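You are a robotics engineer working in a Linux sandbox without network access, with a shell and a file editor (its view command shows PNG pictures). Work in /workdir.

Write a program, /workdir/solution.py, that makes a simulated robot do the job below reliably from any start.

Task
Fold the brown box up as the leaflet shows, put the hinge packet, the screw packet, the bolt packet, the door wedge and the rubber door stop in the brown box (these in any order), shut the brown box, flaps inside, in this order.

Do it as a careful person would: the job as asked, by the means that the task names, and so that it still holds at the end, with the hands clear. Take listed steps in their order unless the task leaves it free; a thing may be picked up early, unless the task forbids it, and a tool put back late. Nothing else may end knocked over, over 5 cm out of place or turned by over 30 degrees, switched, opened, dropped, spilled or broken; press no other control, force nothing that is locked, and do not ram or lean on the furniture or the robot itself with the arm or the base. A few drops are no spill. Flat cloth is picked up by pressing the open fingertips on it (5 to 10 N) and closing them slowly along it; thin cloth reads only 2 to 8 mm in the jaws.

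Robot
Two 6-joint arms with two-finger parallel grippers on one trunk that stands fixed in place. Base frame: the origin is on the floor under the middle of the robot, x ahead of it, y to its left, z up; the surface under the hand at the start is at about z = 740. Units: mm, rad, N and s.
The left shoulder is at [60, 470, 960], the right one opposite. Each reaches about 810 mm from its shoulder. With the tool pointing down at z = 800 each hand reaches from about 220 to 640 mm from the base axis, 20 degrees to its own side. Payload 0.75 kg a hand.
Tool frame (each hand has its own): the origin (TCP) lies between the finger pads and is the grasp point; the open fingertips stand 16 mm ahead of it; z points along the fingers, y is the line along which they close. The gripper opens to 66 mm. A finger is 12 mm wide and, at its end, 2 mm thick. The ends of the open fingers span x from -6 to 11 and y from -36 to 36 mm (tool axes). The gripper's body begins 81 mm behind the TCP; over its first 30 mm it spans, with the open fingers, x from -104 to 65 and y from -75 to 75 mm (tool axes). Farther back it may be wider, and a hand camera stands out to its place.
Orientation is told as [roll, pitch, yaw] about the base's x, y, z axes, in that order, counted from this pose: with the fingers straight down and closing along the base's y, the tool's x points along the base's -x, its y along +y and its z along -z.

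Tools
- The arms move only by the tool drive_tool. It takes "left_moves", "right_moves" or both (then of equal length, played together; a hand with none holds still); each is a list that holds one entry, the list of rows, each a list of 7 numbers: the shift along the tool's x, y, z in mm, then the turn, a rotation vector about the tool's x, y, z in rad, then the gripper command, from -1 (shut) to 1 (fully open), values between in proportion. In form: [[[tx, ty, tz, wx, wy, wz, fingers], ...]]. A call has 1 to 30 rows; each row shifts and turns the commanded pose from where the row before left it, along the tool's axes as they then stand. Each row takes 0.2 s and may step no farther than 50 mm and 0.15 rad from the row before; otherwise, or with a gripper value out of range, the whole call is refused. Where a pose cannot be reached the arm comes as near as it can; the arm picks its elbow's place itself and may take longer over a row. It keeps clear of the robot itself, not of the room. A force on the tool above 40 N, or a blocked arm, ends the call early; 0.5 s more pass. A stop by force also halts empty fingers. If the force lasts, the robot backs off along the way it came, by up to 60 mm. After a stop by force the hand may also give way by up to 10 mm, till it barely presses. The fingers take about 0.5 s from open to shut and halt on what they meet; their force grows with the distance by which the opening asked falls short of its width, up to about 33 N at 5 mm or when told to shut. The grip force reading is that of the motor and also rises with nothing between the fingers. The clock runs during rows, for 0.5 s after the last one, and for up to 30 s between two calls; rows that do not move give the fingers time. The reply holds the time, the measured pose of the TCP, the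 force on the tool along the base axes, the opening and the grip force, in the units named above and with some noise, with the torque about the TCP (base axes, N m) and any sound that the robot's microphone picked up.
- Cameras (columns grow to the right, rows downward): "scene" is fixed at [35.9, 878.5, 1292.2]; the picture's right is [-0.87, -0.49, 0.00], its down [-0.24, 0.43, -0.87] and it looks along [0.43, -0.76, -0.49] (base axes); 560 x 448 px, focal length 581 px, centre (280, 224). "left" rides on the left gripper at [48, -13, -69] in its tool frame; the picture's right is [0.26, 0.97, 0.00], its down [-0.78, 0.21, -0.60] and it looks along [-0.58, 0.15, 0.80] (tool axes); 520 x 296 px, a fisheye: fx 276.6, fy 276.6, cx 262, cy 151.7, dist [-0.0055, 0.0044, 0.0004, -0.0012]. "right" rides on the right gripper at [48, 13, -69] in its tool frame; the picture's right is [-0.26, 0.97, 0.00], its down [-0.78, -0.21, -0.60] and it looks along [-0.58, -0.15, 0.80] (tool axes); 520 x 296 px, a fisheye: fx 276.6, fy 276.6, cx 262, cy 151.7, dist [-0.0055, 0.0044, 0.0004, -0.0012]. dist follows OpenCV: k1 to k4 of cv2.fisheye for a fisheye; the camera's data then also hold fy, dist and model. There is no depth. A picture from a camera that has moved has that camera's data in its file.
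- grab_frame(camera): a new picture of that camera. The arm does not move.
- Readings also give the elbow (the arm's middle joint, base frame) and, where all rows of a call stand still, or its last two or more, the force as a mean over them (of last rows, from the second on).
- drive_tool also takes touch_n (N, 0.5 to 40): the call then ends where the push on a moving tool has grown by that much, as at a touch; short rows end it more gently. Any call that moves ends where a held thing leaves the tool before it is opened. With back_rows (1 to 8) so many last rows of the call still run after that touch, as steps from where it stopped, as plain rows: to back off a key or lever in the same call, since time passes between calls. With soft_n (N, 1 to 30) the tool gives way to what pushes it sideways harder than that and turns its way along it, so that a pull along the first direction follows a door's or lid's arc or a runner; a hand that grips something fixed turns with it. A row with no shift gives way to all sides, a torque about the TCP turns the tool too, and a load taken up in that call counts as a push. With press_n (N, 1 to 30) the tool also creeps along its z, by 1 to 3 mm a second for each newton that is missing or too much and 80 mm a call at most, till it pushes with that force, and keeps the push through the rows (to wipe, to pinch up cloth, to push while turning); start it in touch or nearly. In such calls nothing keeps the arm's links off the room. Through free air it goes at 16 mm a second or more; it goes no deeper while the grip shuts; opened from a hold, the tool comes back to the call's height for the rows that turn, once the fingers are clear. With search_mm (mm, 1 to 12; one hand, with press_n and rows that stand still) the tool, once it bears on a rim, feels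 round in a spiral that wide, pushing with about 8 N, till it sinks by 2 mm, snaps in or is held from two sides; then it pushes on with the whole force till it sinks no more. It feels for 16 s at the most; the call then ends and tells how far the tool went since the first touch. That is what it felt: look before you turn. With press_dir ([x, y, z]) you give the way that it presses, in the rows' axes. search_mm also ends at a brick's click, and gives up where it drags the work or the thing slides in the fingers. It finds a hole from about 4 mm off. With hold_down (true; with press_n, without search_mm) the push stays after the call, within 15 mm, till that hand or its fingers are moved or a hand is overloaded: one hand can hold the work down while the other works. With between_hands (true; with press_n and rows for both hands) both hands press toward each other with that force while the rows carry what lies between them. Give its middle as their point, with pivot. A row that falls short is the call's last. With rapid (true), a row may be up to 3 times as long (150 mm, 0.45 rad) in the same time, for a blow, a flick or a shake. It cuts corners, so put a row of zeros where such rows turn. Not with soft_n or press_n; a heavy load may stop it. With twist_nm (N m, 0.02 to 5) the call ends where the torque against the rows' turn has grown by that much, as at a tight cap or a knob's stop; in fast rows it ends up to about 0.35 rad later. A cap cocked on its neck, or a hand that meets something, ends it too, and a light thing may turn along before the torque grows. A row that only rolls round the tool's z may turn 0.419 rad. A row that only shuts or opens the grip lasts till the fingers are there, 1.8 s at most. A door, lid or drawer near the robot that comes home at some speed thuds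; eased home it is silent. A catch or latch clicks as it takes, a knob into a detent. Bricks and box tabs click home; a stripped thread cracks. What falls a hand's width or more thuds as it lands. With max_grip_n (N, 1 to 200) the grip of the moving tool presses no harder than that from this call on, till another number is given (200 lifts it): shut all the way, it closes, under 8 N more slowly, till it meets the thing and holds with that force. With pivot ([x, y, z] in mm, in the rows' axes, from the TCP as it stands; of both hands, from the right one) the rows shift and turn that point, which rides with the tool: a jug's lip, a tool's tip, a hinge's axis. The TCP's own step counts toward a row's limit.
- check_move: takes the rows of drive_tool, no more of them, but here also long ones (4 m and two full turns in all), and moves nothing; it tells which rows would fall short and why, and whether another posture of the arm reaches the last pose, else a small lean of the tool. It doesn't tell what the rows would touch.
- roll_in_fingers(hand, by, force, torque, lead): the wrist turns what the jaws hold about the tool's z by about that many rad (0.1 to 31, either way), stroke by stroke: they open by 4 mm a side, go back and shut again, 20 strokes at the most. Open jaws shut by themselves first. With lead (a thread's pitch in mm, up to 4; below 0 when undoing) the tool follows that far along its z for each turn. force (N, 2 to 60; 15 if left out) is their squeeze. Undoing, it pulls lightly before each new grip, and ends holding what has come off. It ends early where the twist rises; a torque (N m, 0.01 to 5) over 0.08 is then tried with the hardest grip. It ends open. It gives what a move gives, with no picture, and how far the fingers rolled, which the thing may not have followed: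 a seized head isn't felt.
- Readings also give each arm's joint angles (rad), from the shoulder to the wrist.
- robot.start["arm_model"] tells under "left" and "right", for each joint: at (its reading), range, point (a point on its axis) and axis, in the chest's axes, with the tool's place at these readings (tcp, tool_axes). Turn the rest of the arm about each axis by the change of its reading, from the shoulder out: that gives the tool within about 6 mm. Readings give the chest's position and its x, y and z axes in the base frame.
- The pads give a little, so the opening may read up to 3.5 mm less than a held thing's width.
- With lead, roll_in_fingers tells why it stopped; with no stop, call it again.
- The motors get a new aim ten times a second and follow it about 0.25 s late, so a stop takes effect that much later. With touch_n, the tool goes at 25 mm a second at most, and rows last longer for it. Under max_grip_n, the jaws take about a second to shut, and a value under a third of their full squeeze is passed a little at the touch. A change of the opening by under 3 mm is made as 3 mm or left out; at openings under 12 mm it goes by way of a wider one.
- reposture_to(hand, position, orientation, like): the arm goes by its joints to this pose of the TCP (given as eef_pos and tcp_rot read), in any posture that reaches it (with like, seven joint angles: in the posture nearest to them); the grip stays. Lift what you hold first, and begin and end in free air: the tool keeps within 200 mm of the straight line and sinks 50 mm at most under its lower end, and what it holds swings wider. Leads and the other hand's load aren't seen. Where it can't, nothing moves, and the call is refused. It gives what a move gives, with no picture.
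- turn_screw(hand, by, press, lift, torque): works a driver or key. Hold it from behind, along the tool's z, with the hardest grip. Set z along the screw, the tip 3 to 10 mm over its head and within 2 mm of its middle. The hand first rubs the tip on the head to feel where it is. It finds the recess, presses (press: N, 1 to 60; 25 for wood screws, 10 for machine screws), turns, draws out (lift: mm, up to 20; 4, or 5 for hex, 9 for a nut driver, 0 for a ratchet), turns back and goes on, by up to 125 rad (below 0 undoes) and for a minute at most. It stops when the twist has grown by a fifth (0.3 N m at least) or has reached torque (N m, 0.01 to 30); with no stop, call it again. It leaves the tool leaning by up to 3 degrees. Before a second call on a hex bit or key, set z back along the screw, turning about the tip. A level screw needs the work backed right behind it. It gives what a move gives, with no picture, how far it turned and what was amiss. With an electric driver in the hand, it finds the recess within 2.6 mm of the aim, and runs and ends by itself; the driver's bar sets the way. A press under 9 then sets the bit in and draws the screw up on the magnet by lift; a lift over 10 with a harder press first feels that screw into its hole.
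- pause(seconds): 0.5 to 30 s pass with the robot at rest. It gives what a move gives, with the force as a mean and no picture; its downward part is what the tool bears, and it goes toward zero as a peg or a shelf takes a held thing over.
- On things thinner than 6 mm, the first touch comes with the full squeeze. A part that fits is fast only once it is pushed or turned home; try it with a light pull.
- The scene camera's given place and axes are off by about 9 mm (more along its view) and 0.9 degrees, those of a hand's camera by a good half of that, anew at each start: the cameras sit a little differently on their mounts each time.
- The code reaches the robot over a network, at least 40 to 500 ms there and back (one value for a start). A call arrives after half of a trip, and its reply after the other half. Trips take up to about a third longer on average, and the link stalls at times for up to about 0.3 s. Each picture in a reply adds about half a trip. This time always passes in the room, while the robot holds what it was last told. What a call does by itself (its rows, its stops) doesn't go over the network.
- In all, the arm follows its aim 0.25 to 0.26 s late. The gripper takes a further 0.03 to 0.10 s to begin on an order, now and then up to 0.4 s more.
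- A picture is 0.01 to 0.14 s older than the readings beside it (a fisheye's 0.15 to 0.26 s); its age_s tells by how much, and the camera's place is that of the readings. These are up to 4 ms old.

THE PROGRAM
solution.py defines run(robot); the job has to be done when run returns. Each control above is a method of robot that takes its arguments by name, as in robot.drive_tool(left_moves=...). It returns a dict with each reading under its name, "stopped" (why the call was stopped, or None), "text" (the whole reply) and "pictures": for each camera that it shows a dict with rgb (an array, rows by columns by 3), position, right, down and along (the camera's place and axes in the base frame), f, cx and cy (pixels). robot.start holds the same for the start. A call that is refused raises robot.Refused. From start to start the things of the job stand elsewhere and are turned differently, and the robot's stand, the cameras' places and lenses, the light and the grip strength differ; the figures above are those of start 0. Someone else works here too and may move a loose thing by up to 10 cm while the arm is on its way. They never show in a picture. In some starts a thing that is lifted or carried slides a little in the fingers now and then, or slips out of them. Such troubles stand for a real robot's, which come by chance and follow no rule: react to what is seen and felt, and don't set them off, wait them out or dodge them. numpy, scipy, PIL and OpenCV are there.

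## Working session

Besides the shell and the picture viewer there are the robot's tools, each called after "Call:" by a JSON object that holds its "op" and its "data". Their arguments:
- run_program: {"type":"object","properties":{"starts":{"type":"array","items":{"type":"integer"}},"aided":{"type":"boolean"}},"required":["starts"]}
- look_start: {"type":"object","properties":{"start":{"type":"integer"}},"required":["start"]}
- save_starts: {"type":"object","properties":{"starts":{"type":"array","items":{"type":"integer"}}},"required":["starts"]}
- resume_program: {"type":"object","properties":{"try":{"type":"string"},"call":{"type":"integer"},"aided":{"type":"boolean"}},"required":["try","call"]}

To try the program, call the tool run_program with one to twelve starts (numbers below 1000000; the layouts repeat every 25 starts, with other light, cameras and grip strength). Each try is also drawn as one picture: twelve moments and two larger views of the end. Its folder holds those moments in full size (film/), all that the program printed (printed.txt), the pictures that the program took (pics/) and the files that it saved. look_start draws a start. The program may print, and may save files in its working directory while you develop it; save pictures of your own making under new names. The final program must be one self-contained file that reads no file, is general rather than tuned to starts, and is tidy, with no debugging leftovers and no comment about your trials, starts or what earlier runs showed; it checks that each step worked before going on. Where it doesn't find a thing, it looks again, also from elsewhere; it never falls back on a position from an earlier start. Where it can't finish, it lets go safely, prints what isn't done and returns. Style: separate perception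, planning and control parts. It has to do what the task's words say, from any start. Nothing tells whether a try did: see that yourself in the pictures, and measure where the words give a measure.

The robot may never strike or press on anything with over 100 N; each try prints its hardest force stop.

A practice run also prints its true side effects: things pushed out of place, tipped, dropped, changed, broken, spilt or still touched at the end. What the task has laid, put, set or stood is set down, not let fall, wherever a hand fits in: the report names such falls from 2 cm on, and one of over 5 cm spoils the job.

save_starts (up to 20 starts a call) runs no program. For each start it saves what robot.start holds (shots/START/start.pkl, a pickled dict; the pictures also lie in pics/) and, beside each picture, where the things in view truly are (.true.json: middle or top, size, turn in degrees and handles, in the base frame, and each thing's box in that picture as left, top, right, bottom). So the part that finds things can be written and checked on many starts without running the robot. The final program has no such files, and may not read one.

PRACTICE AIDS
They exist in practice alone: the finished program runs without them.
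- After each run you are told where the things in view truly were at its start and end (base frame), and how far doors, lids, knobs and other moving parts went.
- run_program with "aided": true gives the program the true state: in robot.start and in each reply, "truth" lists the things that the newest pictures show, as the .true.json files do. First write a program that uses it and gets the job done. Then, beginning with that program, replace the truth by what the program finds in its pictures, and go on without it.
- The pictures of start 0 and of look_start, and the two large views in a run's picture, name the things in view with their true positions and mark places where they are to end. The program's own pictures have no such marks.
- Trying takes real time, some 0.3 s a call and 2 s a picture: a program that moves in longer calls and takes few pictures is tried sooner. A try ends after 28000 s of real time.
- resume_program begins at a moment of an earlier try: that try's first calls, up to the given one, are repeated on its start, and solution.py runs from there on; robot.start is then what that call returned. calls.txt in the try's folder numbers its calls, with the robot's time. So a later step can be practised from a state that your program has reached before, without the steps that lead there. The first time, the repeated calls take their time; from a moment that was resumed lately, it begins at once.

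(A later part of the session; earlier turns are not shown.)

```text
truly, at the end (base frame, mm): brown box middle [388.0, 22.0, 741.0], turned -1.0 degrees; hinge packet middle [543.0, 423.0, 749.0], turned -90.0 degrees; brown box inside top [388.0, 24.0, 743.0], turned -1.0 degrees; screw packet middle [663.0, 267.0, 750.0], turned 45.0 degrees; bolt packet middle [323.0, 441.0, 749.0], turned 89.0 degrees; door wedge middle [449.0, -466.0, 750.0], turned 81.0 degrees; rubber door stop middle [376.0, -403.0, 750.0], turned -92.0 degrees; brown box front wall middle [385.0, -83.0, 742.0], turned to 0.3 degrees (shut 90.0, open 0.0); brown box wall top middle [384.0, -111.0, 742.0], turned to -0.0 degrees (shut 90.0, open 0.0); brown box inner wall middle [384.0, -138.0, 742.0], turned to -0.0 degrees (shut 90.0, open 0.0); brown box right side middle [496.0, 20.0, 766.0], turned to 85.5 degrees (shut 90.0, open 0.0); brown box left side middle [280.0, 25.0, 766.0], turned to 87.3 degrees (shut 90.0, open 0.0); brown box right front ear middle [500.0, -87.0, 765.0], turned to -12.0 degrees (shut 90.0, open 0.0); brown box left front ear middle [259.0, -76.0, 765.0], turned to -38.9 degrees (shut 90.0, open 0.0); brown box back wall middle [390.0, 128.0, 741.0], turned to 0.0 degrees (shut 90.0, open 0.0); brown box right back ear middle [504.0, 124.0, 765.0], turned to -12.3 degrees (shut 90.0, open 0.0)
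truly, parts that move: brown box front wall turns from 90 (shut) to 0 (open) degrees: -0 at the start, -0 to 0.5 on the way, 0.3 at the end; brown box wall top turns from 90 (shut) to 0 (open) degrees: -0 at the start, -0 to -0 on the way, -0 at the end; brown box right lid wing turns from 90 (shut) to 0 (open) degrees: 0 at the start, 0 to 0.2 on the way, 0.2 at the end; brown box left front ear turns from 90 (shut) to 0 (open) degrees: -0 at the start, -76.6 to -0 on the way, -38.9 at the end; brown box inner wall turns from 90 (shut) to 0 (open) degrees: -0 at the start, -0 to -0 on the way, -0 at the end; brown box left side turns from 90 (shut) to 0 (open) degrees: 0 at the start, 0 to 162.5 on the way, 87.3 at the end; brown box lid flap turns from 90 (shut) to 0 (open) degrees: 0 at the start, 0 to 0 on the way, 0 at the end; brown box lid turns from 90 (shut) to 0 (open) degrees: -0 at the start, -0 to 0.1 on the way, 0.1 at the end

start 55: the program ran to its end; ended at 1322 s after 573 calls; force stops 0; side effects: none; picture: runs/077_start55/film.png
truly, at the start (base frame, mm): brown box middle [449.0, -17.0, 741.0], turned 7.0 degrees; hinge packet middle [346.0, 353.0, 749.0], turned 73.0 degrees; brown box inside top [449.0, -15.0, 743.0], turned 7.0 degrees; screw packet middle [462.0, 401.0, 750.0], turned -91.0 degrees; bolt packet middle [706.0, 257.0, 749.0], turned -14.0 degrees; door wedge middle [566.0, -321.0, 750.0], turned 132.0 degrees; rubber door stop middle [365.0, -448.0, 750.0], turned -143.0 degrees; brown box lid middle [424.0, 188.0, 741.0], turned to 0.0 degrees (shut 90.0, open 0.0); brown box back wall middle [436.0, 88.0, 741.0], turned to -0.0 degrees (shut 90.0, open 0.0); brown box left lid wing middle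 [304.0, 176.0, 741.0], turned to 0.0 degrees (shut 90.0, open 0.0); brown box left back ear middle [307.0, 72.0, 741.0], turned to 0.0 degrees (shut 90.0, open 0.0); brown box lid flap middle [412.0, 283.0, 741.0], turned to 0.0 degrees (shut 90.0, open 0.0); brown box right lid wing middle [543.0, 205.0, 741.0], turned to 0.0 degrees (shut 90.0, open 0.0); brown box right back ear middle [566.0, 103.0, 741.0], turned to 0.0 degrees (shut 90.0, open 0.0); brown box left side middle [319.0, -33.0, 741.0], turned to 0.0 degrees (shut 90.0, open 0.0); brown box right side middle [579.0, -1.0, 741.0], turned to 0.0 degrees (shut 90.0, open 0.0)
truly, at the end (base frame, mm): brown box middle [407.0, -3.0, 741.0], turned -2.0 degrees; hinge packet middle [463.0, 17.0, 752.0], turned -91.0 degrees; brown box inside top [407.0, -1.0, 743.0], turned -2.0 degrees; screw packet middle [355.0, 33.0, 753.0], turned -91.0 degrees; bolt packet middle [409.0, 21.0, 752.0], turned 89.0 degrees; door wedge middle [436.0, -41.0, 753.0], turned 180.0 degrees; rubber door stop middle [350.0, -39.0, 753.0], turned -145.0 degrees; brown box wall top middle [405.0, -81.0, 790.0], turned to 88.9 degrees (shut 90.0, open 0.0); brown box left back ear middle [330.0, 78.0, 765.0], turned to 89.4 degrees (shut 90.0, open 0.0); brown box back wall middle [410.0, 80.0, 766.0], turned to 87.5 degrees (shut 90.0, open 0.0); brown box left front ear middle [328.0, -79.0, 766.0], turned to 89.6 degrees (shut 90.0, open 0.0); brown box front wall middle [405.0, -85.0, 766.0], turned to 89.4 degrees (shut 90.0, open 0.0); brown box inner wall middle [405.0, -77.0, 766.0], turned to 90.2 degrees (shut 90.0, open 0.0); brown box lid flap middle [405.0, -73.0, 766.0], turned to 85.7 degrees (shut 90.0,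 open 0.0); brown box right back ear middle [490.0, 73.0, 766.0], turned to 89.4 degrees (shut 90.0, open 0.0); brown box lid middle [408.0, 4.0, 787.0], turned to 94.0 degrees (shut 90.0, open 0.0)
truly, parts that move: brown box lid turns from 90 (shut) to 0 (open) degrees: 0 at the start, -0.6 to 94.7 on the way, 94 at the end; brown box back wall turns from 90 (shut) to 0 (open) degrees: -0 at the start, -2.9 to 90.5 on the way, 87.5 at the end; brown box left lid wing turns from 90 (shut) to 0 (open) degrees: 0 at the start, 0 to 172 on the way, 95.6 at the end; brown box left back ear turns from 90 (shut) to 0 (open) degrees: 0 at the start, -29.2 to 160.7 on the way, 89.4 at the end; brown box lid flap turns from 90 (shut) to 0 (open) degrees: 0 at the start, 0 to 133.7 on the way, 85.7 at the end; brown box right lid wing turns from 90 (shut) to 0 (open) degrees: 0 at the start, 0 to 172 on the way, 96.3 at the end; brown box right back ear turns from 90 (shut) to 0 (open) degrees: 0 at the start, -25.9 to 159.4 on the way, 89.4 at the end; brown box left side turns from 90 (shut) to 0 (open) degrees: 0 at the start, 0 to 149.8 on the way, 89.9 at the end

start 58: the program ran to its end; ended at 1411 s after 601 calls; force stops 0; side effects: none; picture: runs/077_start58/film.png
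truly, at the start (base frame, mm): brown box middle [390.0, 88.0, 741.0], turned -160.0 degrees; hinge packet middle [436.0, 354.0, 749.0], turned -124.0 degrees; brown box inside top [390.0, 86.0, 743.0], turned -160.0 degrees; screw packet middle [653.0, 197.0, 750.0], turned -65.0 degrees; bolt packet middle [308.0, 430.0, 749.0], turned -119.0 degrees; door wedge middle [496.0, -337.0, 750.0], turned 88.0 degrees; rubber door stop middle [384.0, -344.0, 750.0], turned -95.0 degrees; brown box right back ear middle [303.0, -56.0, 741.0], turned to 0.0 degrees (shut 90.0, open 0.0); brown box right lid wing middle [348.0, -150.0, 741.0], turned to 0.0 degrees (shut 90.0, open 0.0); brown box back wall middle [426.0, -12.0, 741.0], turned to -0.0 degrees (shut 90.0, open 0.0); brown box lid middle [461.0, -106.0, 741.0], turned to 0.0 degrees (shut 90.0, open 0.0); brown box right side middle [267.0, 43.0, 741.0], turned to 0.0 degrees (shut 90.0, open 0.0); brown box lid flap middle [493.0, -196.0, 741.0], turned to 0.0 degrees (shut 90.0, open 0.0); brown box front wall middle [353.0, 187.0, 741.0], turned to -0.0 degrees (shut 90.0, open 0.0); brown box wall top middle [344.0, 213.0, 741.0], turned to -0.0 degrees (shut 90.0, open 0.0); brown box inner wall middle [335.0, 238.0, 741.0], turned to -0.0 degrees (shut 90.0, open 0.0)
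truly, at the end (base frame, mm): brown box middle [411.0, 3.0, 741.0], turned 180.0 degrees; brown box inside top [411.0, 1.0, 743.0], turned 180.0 degrees; brown box wall top middle [411.0, 81.0, 790.0], turned to 88.4 degrees (shut 90.0, open 0.0); brown box front wall middle [411.0, 84.0, 766.0], turned to 89.4 degrees (shut 90.0, open 0.0); brown box back wall middle [411.0, -80.0, 766.0], turned to 87.3 degrees (shut 90.0, open 0.0); brown box lid flap middle [411.0, 73.0, 774.0], turned to 88.2 degrees (shut 90.0, open 0.0); brown box lid middle [411.0, -5.0, 791.0], turned to 91.2 degrees (shut 90.0, open 0.0)
truly, parts that move: brown box right back ear turns from 90 (shut) to 0 (open) degrees: 0 at the start, -30.7 to 160.3 on the way, 89.4 at the end; brown box right lid wing turns from 90 (shut) to 0 (open) degrees: 0 at the start, 0 to 172 on the way, 96.2 at the end; brown box back wall turns from 90 (shut) to 0 (open) degrees: -0 at the start, -2.9 to 90.5 on the way, 87.3 at the end; brown box lid turns from 90 (shut) to 0 (open) degrees: 0 at the start, -0.6 to 93.2 on the way, 91.2 at the end; brown box right side turns from 90 (shut) to 0 (open) degrees: 0 at the start, 0 to 150.1 on the way, 90 at the end; brown box lid flap turns from 90 (shut) to 0 (open) degrees: 0 at the start, 0 to 138.3 on the way, 88.2 at the end; brown box front wall turns from 90 (shut) to 0 (open) degrees: -0 at the start, -0.2 to 90.3 on the way, 89.4 at the end; brown box wall top turns from 90 (shut) to 0 (open) degrees: -0 at the start, -0 to 96.4 on the way, 88.4 at the end

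start 68: the program ran to its end; ended at 1497 s after 648 calls; force stops 0; side effects: none; picture: runs/077_start68/film.png
truly, at the start (base frame, mm): brown box middle [461.0, 43.0, 741.0], turned 159.0 degrees; hinge packet middle [404.0, 324.0, 749.0], turned -69.0 degrees; brown box inside top [461.0, 41.0, 743.0], turned 159.0 degrees; screw packet middle [696.0, 212.0, 750.0], turned 88.0 degrees; bolt packet middle [558.0, 347.0, 749.0], turned -21.0 degrees; door wedge middle [339.0, -347.0, 750.0], turned 100.0 degrees; rubber door stop middle [532.0, -321.0, 750.0], turned -68.0 degrees; brown box right front ear middle [377.0, 190.0, 741.0], turned to -0.0 degrees (shut 90.0, open 0.0); brown box right lid wing middle [274.0, -110.0, 741.0], turned to 0.0 degrees (shut 90.0, open 0.0); brown box right back ear middle [302.0, -9.0, 741.0], turned to 0.0 degrees (shut 90.0, open 0.0); brown box right side middle [339.0, 89.0, 741.0], turned to 0.0 degrees (shut 90.0, open 0.0); brown box lid middle [388.0, -150.0, 741.0], turned to 0.0 degrees (shut 90.0, open 0.0); brown box back wall middle [423.0, -56.0, 741.0], turned to -0.0 degrees (shut 90.0, open 0.0); brown box wall top middle [509.0, 167.0, 741.0], turned to -0.0 degrees (shut 90.0, open 0.0); brown box front wall middle [499.0, 142.0, 741.0], turned to -0.0 degrees (shut 90.0, open 0.0); brown box inner wall middle [518.0, 192.0, 741.0], turned to -0.0 degrees (shut 90.0, open 0.0)
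truly, at the end (base frame, mm): brown box middle [404.0, 35.0, 741.0], turned 179.0 degrees; brown box inside top [404.0, 34.0, 743.0], turned 179.0 degrees; brown box wall top middle [406.0, 114.0, 790.0], turned to 86.1 degrees (shut 90.0, open 0.0); brown box front wall middle [406.0, 117.0, 766.0], turned to 89.4 degrees (shut 90.0, open 0.0); brown box inner wall middle [406.0, 110.0, 766.0], turned to 93.0 degrees (shut 90.0, open 0.0); brown box lid flap middle [406.0, 106.0, 772.0], turned to 87.6 degrees (shut 90.0, open 0.0); brown box back wall middle [402.0, -47.0, 766.0], turned to 87.3 degrees (shut 90.0, open 0.0); brown box lid middle [404.0, 28.0, 790.0], turned to 91.9 degrees (shut 90.0, open 0.0); brown box right side middle [298.0, 38.0, 766.0], turned to 90.4 degrees (shut 90.0, open 0.0)
truly, parts that move: brown box right front ear turns from 90 (shut) to 0 (open) degrees: -0 at the start, -31.6 to 161.3 on the way, 89.6 at the end; brown box right lid wing turns from 90 (shut) to 0 (open) degrees: 0 at the start, 0 to 172 on the way, 96.6 at the end; brown box right back ear turns from 90 (shut) to 0 (open) degrees: 0 at the start, -31.9 to 160.8 on the way, 89.4 at the end; brown box right side turns from 90 (shut) to 0 (open) degrees: 0 at the start, 0 to 150.4 on the way, 90.4 at the end; brown box lid turns from 90 (shut) to 0 (open) degrees: 0 at the start, -0.7 to 94.9 on the way, 91.9 at the end; brown box back wall turns from 90 (shut) to 0 (open) degrees: -0 at the start, -2.4 to 90.6 on the way, 87.3 at the end; brown box wall top turns from 90 (shut) to 0 (open) degrees: -0 at the start, -0.1 to 96.5 on the way, 86.1 at the end; brown box front wall turns from 90 (shut) to 0 (open) degrees: -0 at the start, -0.2 to 90.6 on the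 way, 89.4 at the end

start 50: the program ran to its end; ended at 1455 s after 655 calls; force stops 0; side effects: none; picture: runs/077_start50/film.png
truly, at the start (base frame, mm): brown box middle [407.0, 149.0, 741.0], turned -158.0 degrees; hinge packet middle [522.0, 496.0, 749.0], turned -24.0 degrees; brown box inside top [408.0, 147.0, 743.0], turned -158.0 degrees; screw packet middle [566.0, 350.0, 750.0], turned 66.0 degrees; bolt packet middle [383.0, 396.0, 749.0], turned 146.0 degrees; door wedge middle [301.0, -199.0, 750.0], turned 104.0 degrees; rubber door stop middle [459.0, -302.0, 750.0], turned -62.0 degrees; brown box right back ear middle [325.0, 3.0, 741.0], turned to 0.0 degrees (shut 90.0, open 0.0); brown box right lid wing middle [373.0, -90.0, 741.0], turned to 0.0 degrees (shut 90.0, open 0.0); brown box right side middle [286.0, 100.0, 741.0], turned to 0.0 degrees (shut 90.0, open 0.0); brown box back wall middle [446.0, 50.0, 741.0], turned to -0.0 degrees (shut 90.0, open 0.0); brown box lid middle [484.0, -43.0, 741.0], turned to 0.0 degrees (shut 90.0, open 0.0); brown box inner wall middle [348.0, 297.0, 741.0], turned to -0.0 degrees (shut 90.0, open 0.0); brown box right front ear middle [246.0, 200.0, 741.0], turned to -0.0 degrees (shut 90.0, open 0.0); brown box wall top middle [358.0, 272.0, 741.0], turned to -0.0 degrees (shut 90.0, open 0.0); brown box front wall middle [368.0, 247.0, 741.0], turned to -0.0 degrees (shut 90.0, open 0.0)
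truly, at the end (base frame, mm): brown box middle [409.0, -31.0, 741.0], turned 178.0 degrees; brown box inside top [409.0, -33.0, 743.0], turned 178.0 degrees; brown box back wall middle [406.0, -114.0, 766.0], turned to 87.5 degrees (shut 90.0, open 0.0); brown box wall top middle [411.0, 47.0, 790.0], turned to 87.9 degrees (shut 90.0, open 0.0); brown box lid middle [409.0, -39.0, 787.0], turned to 94.0 degrees (shut 90.0, open 0.0); brown box front wall middle [411.0, 50.0, 766.0], turned to 89.4 degrees (shut 90.0, open 0.0); brown box inner wall middle [411.0, 43.0, 766.0], turned to 91.2 degrees (shut 90.0, open 0.0); brown box right lid wing middle [308.0, -33.0, 769.0], turned to 95.2 degrees (shut 90.0, open 0.0); brown box right side middle [302.0, -28.0, 766.0], turned to 90.0 degrees (shut 90.0, open 0.0)
truly, parts that move: brown box right back ear turns from 90 (shut) to 0 (open) degrees: 0 at the start, -30.2 to 160.1 on the way, 89.4 at the end; brown box right lid wing turns from 90 (shut) to 0 (open) degrees: 0 at the start, 0 to 172 on the way, 95.2 at the end; brown box right side turns from 90 (shut) to 0 (open) degrees: 0 at the start, 0 to 150.1 on the way, 90 at the end; brown box back wall turns from 90 (shut) to 0 (open) degrees: -0 at the start, -1.6 to 90.6 on the way, 87.5 at the end; brown box lid turns from 90 (shut) to 0 (open) degrees: 0 at the start, -0.9 to 94 on the way, 94 at the end; brown box inner wall turns from 90 (shut) to 0 (open) degrees: -0 at the start, -0.2 to 109.7 on the way, 91.2 at the end; brown box right front ear turns from 90 (shut) to 0 (open) degrees: -0 at the start, -30 to 160.7 on the way, 89.6 at the end; brown box wall top turns from 90 (shut) to 0 (open) degrees: -0 at the start, -0 to 102.2 on the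 way, 87.9 at the end

start 51: the program ran to its end; ended at 1378 s after 584 calls; force stops 0; side effects: none; picture: runs/077_start51/film.png
truly, at the start (base frame, mm): brown box middle [392.0, 84.0, 741.0], turned 177.0 degrees; hinge packet middle [570.0, 295.0, 749.0], turned -146.0 degrees; brown box inside top [392.0, 82.0, 743.0], turned 177.0 degrees; screw packet middle [291.0, 302.0, 750.0], turned 88.0 degrees; bolt packet middle [578.0, 415.0, 749.0], turned -106.0 degrees; door wedge middle [432.0, -498.0, 750.0], turned -154.0 degrees; rubber door stop middle [324.0, -282.0, 750.0], turned 58.0 degrees; brown box inner wall middle [401.0, 244.0, 741.0], turned to -0.0 degrees (shut 90.0, open 0.0); brown box wall top middle [400.0, 217.0, 741.0], turned to -0.0 degrees (shut 90.0, open 0.0); brown box front wall middle [398.0, 190.0, 741.0], turned to -0.0 degrees (shut 90.0, open 0.0); brown box left front ear middle [528.0, 184.0, 741.0], turned to -0.0 degrees (shut 90.0, open 0.0); brown box lid middle [380.0, -122.0, 741.0], turned to 0.0 degrees (shut 90.0, open 0.0); brown box back wall middle [386.0, -22.0, 741.0], turned to -0.0 degrees (shut 90.0, open 0.0); brown box right front ear middle [268.0, 199.0, 741.0], turned to -0.0 degrees (shut 90.0, open 0.0); brown box right lid wing middle [259.0, -118.0, 741.0], turned to 0.0 degrees (shut 90.0, open 0.0); brown box right back ear middle [255.0, -13.0, 741.0], turned to 0.0 degrees (shut 90.0, open 0.0)
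truly, at the end (base frame, mm): brown box middle [410.0, 6.0, 741.0], turned -180.0 degrees; brown box inside top [410.0, 5.0, 743.0], turned -180.0 degrees; brown box wall top middle [409.0, 85.0, 790.0], turned to 88.1 degrees (shut 90.0, open 0.0); brown box front wall middle [409.0, 88.0, 766.0], turned to 89.4 degrees (shut 90.0, open 0.0); brown box lid flap middle [409.0, 77.0, 772.0], turned to 87.7 degrees (shut 90.0, open 0.0); brown box back wall middle [410.0, -76.0, 766.0], turned to 87.3 degrees (shut 90.0, open 0.0); brown box lid middle [410.0, -1.0, 791.0], turned to 91.8 degrees (shut 90.0, open 0.0); brown box right lid wing middle [310.0, 2.0, 772.0], turned to 98.3 degrees (shut 90.0, open 0.0); brown box right side middle [303.0, 6.0, 766.0], turned to 90.4 degrees (shut 90.0, open 0.0)
truly, parts that move: brown box inner wall turns from 90 (shut) to 0 (open) degrees: -0 at the start, -0 to 110.2 on the way, 91 at the end; brown box wall top turns from 90 (shut) to 0 (open) degrees: -0 at the start, -0 to 100.5 on the way, 88.1 at the end; brown box front wall turns from 90 (shut) to 0 (open) degrees: -0 at the start, -0.2 to 90.6 on the way, 89.4 at the end; brown box left front ear turns from 90 (shut) to 0 (open) degrees: -0 at the start, -26.4 to 159.4 on the way, 89.6 at the end; brown box lid turns from 90 (shut) to 0 (open) degrees: 0 at the start, -0.7 to 92.9 on the way, 91.8 at the end; brown box back wall turns from 90 (shut) to 0 (open) degrees: -0 at the start, -3.1 to 90.5 on the way, 87.3 at the end; brown box right front ear turns from 90 (shut) to 0 (open) degrees: -0 at the start, -30.4 to 162.7 on the way, 89.6 at the end; brown box right lid wing turns from 90 (shut) to 0 (open) degrees: 0 at the start, 0 to 172 on the way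, 98.3 at the end

start 66: the program ran to its end; ended at 1354 s after 569 calls; force stops 0; side effects: none; picture: runs/077_start66/film.png
truly, at the start (base frame, mm): brown box middle [429.0, 27.0, 741.0], turned 180.0 degrees; hinge packet middle [352.0, 379.0, 749.0], turned 75.0 degrees; brown box inside top [429.0, 26.0, 743.0], turned 180.0 degrees; screw packet middle [729.0, 370.0, 750.0], turned -111.0 degrees; bolt packet middle [575.0, 288.0, 749.0], turned 180.0 degrees; door wedge middle [576.0, -402.0, 750.0], turned -148.0 degrees; rubber door stop middle [443.0, -401.0, 750.0], turned 143.0 degrees; brown box right back ear middle [298.0, -77.0, 741.0], turned to 0.0 degrees (shut 90.0, open 0.0); brown box right lid wing middle [307.0, -181.0, 741.0], turned to 0.0 degrees (shut 90.0, open 0.0); brown box back wall middle [428.0, -79.0, 741.0], turned to -0.0 degrees (shut 90.0, open 0.0); brown box lid middle [427.0, -179.0, 741.0], turned to 0.0 degrees (shut 90.0, open 0.0); brown box right side middle [298.0, 28.0, 741.0], turned to 0.0 degrees (shut 90.0, open 0.0); brown box lid flap middle [427.0, -275.0, 741.0], turned to 0.0 degrees (shut 90.0, open 0.0); brown box left back ear middle [559.0, -79.0, 741.0], turned to 0.0 degrees (shut 90.0, open 0.0); brown box left lid wing middle [548.0, -183.0, 741.0], turned to 0.0 degrees (shut 90.0, open 0.0); brown box right front ear middle [299.0, 136.0, 741.0], turned to -0.0 degrees (shut 90.0, open 0.0)
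truly, at the end (base frame, mm): brown box middle [383.0, 17.0, 741.0], turned -180.0 degrees; brown box inside top [383.0, 16.0, 743.0], turned -180.0 degrees; brown box wall top middle [382.0, 96.0, 790.0], turned to 88.6 degrees (shut 90.0, open 0.0); brown box front wall middle [382.0, 99.0, 766.0], turned to 89.4 degrees (shut 90.0, open 0.0); brown box inner wall middle [382.0, 92.0, 766.0], turned to 90.6 degrees (shut 90.0, open 0.0); brown box lid flap middle [382.0, 88.0, 770.0], turned to 87.0 degrees (shut 90.0, open 0.0); brown box back wall middle [383.0, -65.0, 766.0], turned to 87.4 degrees (shut 90.0, open 0.0); brown box lid middle [383.0, 10.0, 789.0], turned to 92.6 degrees (shut 90.0, open 0.0); brown box right lid wing middle [284.0, 13.0, 771.0], turned to 98.9 degrees (shut 90.0, open 0.0); brown box right side middle [276.0, 17.0, 766.0], turned to 90.6 degrees (shut 90.0, open 0.0)
truly, parts that move: brown box right back ear turns from 90 (shut) to 0 (open) degrees: 0 at the start, -32.1 to 163.6 on the way, 89.4 at the end; brown box right lid wing turns from 90 (shut) to 0 (open) degrees: 0 at the start, 0 to 172 on the way, 98.9 at the end; brown box back wall turns from 90 (shut) to 0 (open) degrees: -0 at the start, -3.2 to 90.5 on the way, 87.4 at the end; brown box lid turns from 90 (shut) to 0 (open) degrees: 0 at the start, -0.8 to 93.9 on the way, 92.6 at the end; brown box right side turns from 90 (shut) to 0 (open) degrees: 0 at the start, 0 to 150.5 on the way, 90.6 at the end; brown box lid flap turns from 90 (shut) to 0 (open) degrees: 0 at the start, 0 to 133 on the way, 87 at the end; brown box left back ear turns from 90 (shut) to 0 (open) degrees: 0 at the start, -26 to 162.5 on the way, 89.4 at the end; brown box left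 lid wing turns from 90 (shut) to 0 (open) degrees: 0 at the start, 0 to 172 on the way, 96.1 at the end

start 74: the program ran to its end; ended at 1522 s after 600 calls; force stops 1, the hardest at 40 N; side effects: none; picture: runs/077_start74/film.png
truly, at the start (base frame, mm): brown box middle [458.0, 38.0, 741.0], turned 165.0 degrees; hinge packet middle [429.0, 379.0, 749.0], turned 146.0 degrees; brown box inside top [458.0, 37.0, 743.0], turned 165.0 degrees; screw packet middle [535.0, 305.0, 750.0], turned -151.0 degrees; bolt packet middle [244.0, 422.0, 749.0], turned 70.0 degrees; door wedge middle [395.0, -388.0, 750.0], turned -118.0 degrees; rubber door stop middle [582.0, -386.0, 750.0], turned -121.0 degrees; brown box right front ear middle [360.0, 176.0, 741.0], turned to -0.0 degrees (shut 90.0, open 0.0); brown box right back ear middle [305.0, -29.0, 741.0], turned to 0.0 degrees (shut 90.0, open 0.0); brown box inner wall middle [499.0, 193.0, 741.0], turned to -0.0 degrees (shut 90.0, open 0.0); brown box right lid wing middle [288.0, -133.0, 741.0], turned to 0.0 degrees (shut 90.0, open 0.0); brown box back wall middle [431.0, -64.0, 741.0], turned to -0.0 degrees (shut 90.0, open 0.0); brown box wall top middle [492.0, 167.0, 741.0], turned to -0.0 degrees (shut 90.0, open 0.0); brown box lid middle [405.0, -161.0, 741.0], turned to 0.0 degrees (shut 90.0, open 0.0); brown box front wall middle [485.0, 141.0, 741.0], turned to -0.0 degrees (shut 90.0, open 0.0); brown box right side middle [332.0, 72.0, 741.0], turned to 0.0 degrees (shut 90.0, open 0.0)
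truly, at the end (base frame, mm): brown box middle [394.0, 36.0, 741.0], turned 175.0 degrees; brown box inside top [394.0, 34.0, 743.0], turned 175.0 degrees; brown box wall top middle [401.0, 114.0, 790.0], turned to 88.7 degrees (shut 90.0, open 0.0); brown box front wall middle [401.0, 118.0, 766.0], turned to 89.4 degrees (shut 90.0, open 0.0); brown box lid flap middle [400.0, 106.0, 771.0], turned to 87.3 degrees (shut 90.0, open 0.0); brown box back wall middle [386.0, -46.0, 766.0], turned to 87.4 degrees (shut 90.0, open 0.0); brown box right side middle [288.0, 46.0, 766.0], turned to 89.6 degrees (shut 90.0, open 0.0); brown box right lid wing middle [294.0, 41.0, 772.0], turned to 97.2 degrees (shut 90.0, open 0.0); brown box lid middle [393.0, 29.0, 790.0], turned to 92.3 degrees (shut 90.0, open 0.0)
truly, parts that move: brown box right front ear turns from 90 (shut) to 0 (open) degrees: -0 at the start, -32.2 to 159.6 on the way, 89.6 at the end; brown box right back ear turns from 90 (shut) to 0 (open) degrees: 0 at the start, -32.4 to 161.1 on the way, 89.4 at the end; brown box inner wall turns from 90 (shut) to 0 (open) degrees: -0 at the start, -0 to 110.3 on the way, 90.5 at the end; brown box right lid wing turns from 90 (shut) to 0 (open) degrees: 0 at the start, 0 to 172 on the way, 97.2 at the end; brown box back wall turns from 90 (shut) to 0 (open) degrees: -0 at the start, -1.9 to 90.6 on the way, 87.4 at the end; brown box wall top turns from 90 (shut) to 0 (open) degrees: -0 at the start, -0 to 93.8 on the way, 88.7 at the end; brown box lid turns from 90 (shut) to 0 (open) degrees: 0 at the start, -0.5 to 93.1 on the way, 92.3 at the end; brown box front wall turns from 90 (shut) to 0 (open) degrees: -0 at the start, -0.2 to 90.6 on the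 way, 89.4 at the end

start 62: the program ran to its end; ended at 4539 s after 2104 calls; force stops 0; side effects: none; picture: runs/077_start62/film.png
truly, at the start (base frame, mm): brown box middle [431.0, 67.0, 741.0], turned -178.0 degrees; hinge packet middle [657.0, 339.0, 749.0], turned -101.0 degrees; brown box inside top [431.0, 65.0, 743.0], turned -178.0 degrees; screw packet middle [329.0, 320.0, 750.0], turned 136.0 degrees; bolt packet middle [414.0, 432.0, 749.0], turned 146.0 degrees; door wedge middle [525.0, -393.0, 750.0], turned -71.0 degrees; rubber door stop middle [370.0, -334.0, 750.0], turned -156.0 degrees; brown box inner wall middle [425.0, 227.0, 741.0], turned to -0.0 degrees (shut 90.0, open 0.0); brown box wall top middle [426.0, 200.0, 741.0], turned to -0.0 degrees (shut 90.0, open 0.0); brown box front wall middle [427.0, 173.0, 741.0], turned to -0.0 degrees (shut 90.0, open 0.0); brown box left front ear middle [558.0, 180.0, 741.0], turned to -0.0 degrees (shut 90.0, open 0.0); brown box right lid wing middle [319.0, -147.0, 741.0], turned to 0.0 degrees (shut 90.0, open 0.0); brown box right back ear middle [305.0, -43.0, 741.0], turned to 0.0 degrees (shut 90.0, open 0.0); brown box right front ear middle [297.0, 169.0, 741.0], turned to -0.0 degrees (shut 90.0, open 0.0); brown box lid middle [439.0, -139.0, 741.0], turned to 0.0 degrees (shut 90.0, open 0.0); brown box back wall middle [436.0, -38.0, 741.0], turned to -0.0 degrees (shut 90.0, open 0.0)
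truly, at the end (base frame, mm): brown box middle [386.0, 4.0, 741.0], turned 179.0 degrees; hinge packet middle [442.0, 22.0, 752.0], turned 90.0 degrees; brown box inside top [386.0, 3.0, 743.0], turned 179.0 degrees; screw packet middle [330.0, 27.0, 753.0], turned 91.0 degrees; bolt packet middle [384.0, 21.0, 752.0], turned 90.0 degrees; door wedge middle [412.0, -46.0, 753.0], turned -1.0 degrees; rubber door stop middle [331.0, -33.0, 753.0], turned 112.0 degrees; brown box wall top middle [387.0, 83.0, 790.0], turned to 88.3 degrees (shut 90.0, open 0.0); brown box lid flap middle [384.0, -225.0, 887.0], turned to 72.8 degrees (shut 90.0, open 0.0); brown box right side middle [279.0, 5.0, 766.0], turned to 89.4 degrees (shut 90.0, open 0.0); brown box inner wall middle [387.0, 79.0, 766.0], turned to 90.9 degrees (shut 90.0, open 0.0); brown box right back ear middle [306.0, -75.0, 766.0], turned to 85.6 degrees (shut 90.0, open 0.0); brown box right lid wing middle [285.0, -164.0, 835.0], turned to 97.5 degrees (shut 90.0, open 0.0); brown box front wall middle [387.0, 86.0, 766.0], turned to 89.4 degrees (shut 90.0, open 0.0); brown box lid middle [384.0, -174.0, 819.0], turned to 4.9 degrees (shut 90.0, open 0.0); brown box back wall middle [385.0, -97.0, 756.0], turned to 35.6 degrees (shut 90.0, open 0.0)
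truly, parts that move: brown box inner wall turns from 90 (shut) to 0 (open) degrees: -0 at the start, -1.4 to 110.2 on the way, 90.9 at the end; brown box wall top turns from 90 (shut) to 0 (open) degrees: -0 at the start, -0 to 103.5 on the way, 88.3 at the end; brown box front wall turns from 90 (shut) to 0 (open) degrees: -0 at the start, -0.2 to 90.6 on the way, 89.4 at the end; brown box left front ear turns from 90 (shut) to 0 (open) degrees: -0 at the start, -26.3 to 160.6 on the way, 89.6 at the end; brown box right lid wing turns from 90 (shut) to 0 (open) degrees: 0 at the start, 0 to 172 on the way, 97.5 at the end; brown box right back ear turns from 90 (shut) to 0 (open) degrees: 0 at the start, -31.1 to 161.4 on the way, 85.6 at the end; brown box right front ear turns from 90 (shut) to 0 (open) degrees: -0 at the start, -30.9 to 160.8 on the way, 89.6 at the end; brown box lid turns from 90 (shut) to 0 (open) degrees: 0 at the start, -0.8 to 20.3 on the way, 4.9 at the end
```

```bash
cd /workdir; for d in $(ls -d runs/* | tail -12); do echo $d; grep -E "FAILED|^== end|^[a-z].*: " $d/out.txt | cut -c1-150; done
```

```text
runs/077_start31
== end call 583 t 1541.7 real 3067 cpu 219 rows 4223
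runs/077_start34
== end call 553 t 1311.5 real 2725 cpu 204 rows 4072
runs/077_start47
rolling the front wall till its tabs click home: stopped in row 2 (left hand): the force on the tool passed its limit at 40 N (the readings are from a
== end call 644 t 1473.7 real 3102 cpu 219 rows 4313
runs/077_start50
== end call 655 t 1454.8 real 3184 cpu 216 rows 4440
runs/077_start51
== end call 584 t 1377.8 real 2867 cpu 207 rows 4176
runs/077_start52
FAILED 261 Trouble('folding the left back ear did not succeed')
runs/077_start55
packing the fittings: the rubber door stop is not in the fingers
== end call 573 t 1321.7 real 2878 cpu 214 rows 4093
runs/077_start58
== end call 601 t 1410.8 real 2889 cpu 212 rows 4114
runs/077_start62
packing the fittings: the door wedge is not to be seen from close by
packing the fittings: the door wedge is not to be seen from close by
packing the fittings: the door wedge is not to be seen from close by
packing the fittings: not to be seen: door wedge
packing the fittings: not to be seen: door wedge
packing the fittings: the door wedge is not to be seen from close by
packing the fittings: not to be seen: door wedge
packing the fittings: not to be seen: door wedge
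packing the fittings: not to be seen: door wedge
packing the fittings: the door wedge is not to be seen from close by
packing the fittings: not to be seen: door wedge
packing the fittings: not to be seen: door wedge
packing the fittings: not to be seen: door wedge
packing the fittings: not to be seen: door wedge
packing the fittings: not to be seen: door wedge
packing the fittings: not to be seen: door wedge
packing the fittings: not to be seen: door wedge
packing the fittings: not to be seen: door wedge
packing the fittings: not to be seen: door wedge
packing the fittings: not to be seen: door wedge
packing the fittings: not to be seen: door wedge
packing the fittings: not to be seen: door wedge
packing the fittings: not to be seen: door wedge
packing the fittings: not to be seen: door wedge
packing the fittings: not to be seen: door wedge
FAILED 2101 Trouble('packing the fittings did not succeed')
runs/077_start66
== end call 569 t 1353.5 real 2803 cpu 205 rows 3988
runs/077_start68
== end call 648 t 1496.7 real 3066 cpu 222 rows 4364
runs/077_start74
raising a side: stopped in row 2 (left hand): the force on the tool passed its limit at 40 N (the readings are from after the stop); the commanded pos
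== end call 600 t 1521.7 real 3063 cpu 219 rows 4172
```

```bash
cd /workdir; awk '/== 2/{p=1} p' runs/077_start52/out.txt | cut -c1-200; echo; awk '/== 8/{p=1} p' runs/077_start62/out.txt | cut -c1-170 | head -50; sed -n '/^def plan_ear/,/^def front_ray/p' src/e_plan.py
```

```text
== 2 raise the sides call 87 t 210.2 real 514 cpu 57
96 r 423,-147,33 d[3. 1.] -0 s1.00/92 *ls 17/19
105 r 424,-146,33 d[3. 0.] -0 s1.00/90 *ls 33/33
114 r 425,-145,33 d[4. 1.] -0 s0.98/88 *ls 50/49
122 r 431,-143,33 d[2. 1.] 0 s1.00/85 *ls 69/69
127 r 390,-60,0 d[5. 0.] -0 s0.96/146 
138 r 385,-60,-1 d[5. 0.] -0 s0.95/144 *rs 5/2
147 r 378,-58,-1 d[7. 0.] -1 s0.98/124 *rs 18/20
156 r 377,-57,-2 d[6. 1.] 0 s0.98/132 *rs 34/35
165 r 377,-57,-2 d[5. 1.] 0 s0.95/125 *rs 51/51
173 r 374,-57,-3 d[5. 1.] -0 s0.98/122 *rs 72/72
179 r 375,-58,-3 d[5. 1.] -0 s0.94/90 
186 r 375,-58,-3 d[5. 1.] -0 s0.88/81 *ls 70/86 fle 0/-17 lbe 0/-17
193 r 375,-58,-3 d[5. 0.] -0 s0.88/84 *ls 70/? fle 0/-32 lbe 0/-32
200 r 375,-58,-3 d[5. 0.] -0 s0.86/92 *ls 97/? fle 0/-39 lbe 0/-39
207 r 373,-59,-3 d[ 4. -0.] 0 s0.78/80 *rs 85/? rbe 0/-12 fle 0/-39 lbe 0/-39
== 3 fold the back ears in call 208 t 492.3 real 1111 cpu 87
214 l 383,20,-1 d[4. 1.] 0 s0.76/109 rbe 0/-12 lbe 0/-39
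219 l 388,19,-1 d[-0.  3.] -0 s0.61/44 rfe 0/-12 rbe 0/-12 ls 98/93 fle 0/-39
221 l 384,20,-1 d[4. 2.] 0 s0.93/102 rfe 0/-12 rbe 0/-12 fle 0/-39
227 l 384,20,-1 d[4. 2.] 0 s0.58/40 rfe 0/-12 rbe 0/-12 ls 96/87 fle 0/-39 *lbe 14/?
229 l 384,20,-1 d[4. 2.] 0 s0.90/112 rfe 0/-12 rbe 0/-12 ls 95/87 fle 0/-39 *lbe 42/?
235 l 385,21,-1 d[3. 1.] 0 s0.61/43 rfe 0/-12 rbe 0/-12 ls 96/87 fle 0/-39 *lbe 13/?
237 l 384,20,-1 d[4. 2.] 0 s0.93/112 rfe 0/-12 rbe 0/-12 ls 95/87 fle 0/-39 *lbe 42/?
243 l 385,20,-1 d[3. 2.] 0 s0.61/41 rfe 0/-12 rbe 0/-12 ls 96/87 fle 0/-39 *lbe 13/?
245 l 384,20,-1 d[4. 2.] 0 s0.92/103 rfe 0/-12 rbe 0/-12 ls 95/87 fle 0/-39 *lbe 40/?
251 l 385,20,-1 d[3. 2.] 0 s0.62/42 rfe 0/-12 rbe 0/-12 ls 96/87 fle 0/-39 *lbe 14/?
253 l 384,20,-1 d[4. 2.] -0 s0.92/102 rfe 0/-12 rbe 0/-12 ls 95/87 fle 0/-39 *lbe 40/?
259 l 385,21,-1 d[3. 1.] 0 s0.56/38 rfe 0/-12 rbe 0/-12 ls 96/87 fle 0/-39 *lbe 15/?
261 l 384,20,-1 d[4. 2.] -0 s0.92/106 rfe 0/-12 rbe 0/-12 ls 95/87 fle 0/-39 *lbe 40/?
FAILED 261 Trouble('folding the left back ear did not succeed')


== 8 put the fittings in the box call 472 t 1114.7 real 2381 cpu 177
475 door w 521,-420,0 [-1.6 -5.7] 0  0.31
486 r 403,-14,179 d[-0. -5.] -1 s0.96/102 rfe 86/90
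507 door w 428,-67,-2 [-1.4 -2.9] -1  0.92
529 door w 429,-67,-3 [-1.9 -2.7] 0  0.94
packing the fittings: the door wedge is not to be seen from close by
537 l 402,-15,178 d[ 1. -4.] -0 s0.90/135 *bw 34/36 *lid 8/? rfe 86/90
555 door w 429,-67,-2 [-2.1 -2.6] -1  0.74
577 door w 429,-68,-2 [-2.1 -1.8] 0  0.9
599 door w 429,-67,-3 [-1.7 -2.5] 0  0.82
packing the fittings: the door wedge is not to be seen from close by
607 l 401,-14,179 d[ 2. -5.] -1 s0.89/111 *bw 34/36 *lid 7/? rfe 86/90
625 door w 428,-67,-3 [-1.5 -2.9] 0  0.94
647 door w 428,-67,-2 [-1.2 -3.1] 0  0.8
669 door w 429,-68,-2 [-1.7 -2.5] 0  0.86
packing the fittings: the door wedge is not to be seen from close by
677 l 402,-14,178 d[ 1. -5.] -0 s0.89/116 *bw 34/36 *lid 8/? rfe 86/90
680 rubber 361,-423,-153 [ 0.2 -2.2] 87  0.45
692 r 404,-14,178 d[-1. -4.] -0 s0.94/95 rfe 86/90
692 rubber 347,-51,-179 [-1.3 -3.5] -70  0.52
695 hinge  549,380,79 [ 5.  -4.8] -1  0.3
708 l 403,-16,179 d[ 0. -2.] -1 s0.91/65 rfe 86/90
708 hinge  461,3,89 [-2.2 -5.8] -1  0.66
710 bolt p 412,435,147 [ 2.3 -2.8] -1  0.34
722 l 403,-17,179 d[ 0. -1.] -1 s0.89/66 rfe 86/90
722 bolt p 403,2,89 [-1.9 -4.2] -1  0.61
722 hinge  462,2,89 [-2.9 -5.3] -1  0.72
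728 l 386,7,-180 d[ 0. -3.] -1 s0.92/113 rfe 86/90
730 screw  328,320,-44 [0.8 0.2] 0  0.79
741 l 386,5,-180 d[ 0. -1.] -1 s0.90/67 rfe 86/90
741 screw  330,30,92 [-0.3 -2.8] -1  0.43
741 bolt p 386,24,91 [-2.  -3.4] -1  0.72
741 hinge  445,27,-90 [-2.5 -4.6] 0  0.7
packing the fittings: not to be seen: door wedge
791 l 386,6,-180 d[ 0. -2.] -1 s0.92/130 *bw 31/36 *lid 12/5
packing the fittings: not to be seen: door wedge
841 l 385,6,-180 d[ 1. -2.] -1 s0.90/120 *bw 33/36 *lid 8/5
859 door w 413,-44,-1 [-1.2 -2.5] 0  0.88
881 door w 415,-43,-1 [-2.8 -2.9] 0  0.63
903 door w 414,-43,-2 [-2.4 -2.7] 0  0.59
packing the fittings: the door wedge is not to be seen from close by
911 l 385,6,-180 d[ 1. -2.] -1 s0.89/126 *bw 34/? *lid 7/5 rfe 86/90
929 door w 414,-44,-1 [-1.5 -2.5] 0  0.96
packing the fittings: not to be seen: door wedge
983 l 384,7,-180 d[ 2. -3.] -1 s0.91/119 *bw 34/36 *lid 6/5
1001 door w 413,-44,-2 [-1.  -2.3] 0  0.99
1023 door w 415,-44,-1 [-2.5 -1.8] 0  0.54
packing the fittings: not to be seen: door wedge
1077 l 385,5,-180 d[ 1. -1.] -1 s0.92/126 *bw 34/36 *lid 8/5 rbe 89/86
1095 door w 414,-43,-2 [-1.9 -2.6] 0  0.51
def plan_ear(arm, box, side, end, peak):
    """Pinch an ear of a standing side, swing it in beyond its place and bring it back."""
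    name = sided('back ear' if end > 0 else 'front ear', side)
    hinge = vec(side * (SIDE_X + 32 * cos(box.angles[sided('side', side)])), end * EAR_Y, 33)
    angle = box.angles.get(name, 0)

    def write(axes):
        def at(bend):
            swing = turn(UP, bend * side * end)
            return hinge + swing @ Y * end * 38, swing @ axes

        point, entry = at(angle)
        script = Script(box.pose, point + UP * 60, entry, 40).ease_to(point + UP * 32).to(point, pace=0.4).grip()
        for bend in np.linspace(angle, peak, int((peak - angle) / 7.5) + 2)[1:]:
            script.to(*at(bend))
        script.to(rows=2).call()
        for bend in np.linspace(peak, 88, 12)[1:]:
            script.to(*at(bend))
        return script.to(opening=30, rows=3).by(UP * 60).call()

    return choose(arm, write, leaned(arm, box.pose, hinge, tool_axes(-UP, X), 3, 3))


def front_ray(angle):
```

```bash
cd /workdir; sed -n '/^# ---- The fittings/,$p;' src/d_vision.py | head -170; grep -n "STANCES" -B8 -A22 src/c_model.py | sed -n 1,80p
```

```text
147-        Stance(np.array([(x, way * (y - 10), z) for x, y in profile for z in (0, 30)], float), -33.0) for way in (1, -1)]
148-
149-
150-def _puck():
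151-    rings = np.array([(r * cos(a), r * sin(a), z) for a in range(0, 360, 15) for r, z in ((19, 0), (19, 16), (16.5, 20))])
152-    return [Stance(rings, 0.0), Stance(rings[:, [0, 2, 1]] + (0, -10, 19), 0.0)]
153-
154-
155:STANCES = {'hinge packet': _packet(84, 44, 19), 'screw packet': _packet(56, 40, 20), 'bolt packet': _packet(80, 32, 19),
156-           'door wedge': _wedge(), 'rubber door stop': _puck()}
157:PACKETS = [name for name in STANCES if 'packet' in name]
158-
159-
160-class Fitting(namedtuple('Fitting', 'name stance pose')):
161-    """One of the things to be packed, as it lies."""
162-
163-    @property
164-    def corners(self):
165-        return self.pose.outward(self.stance.corners)
166-
167-    @property
168-    def size(self):
169-        return np.ptp(self.stance.corners, axis=0)
170-
171-    @property
172-    def is_round(self):
173-        return abs(self.size[0] - self.size[1]) < 1
```

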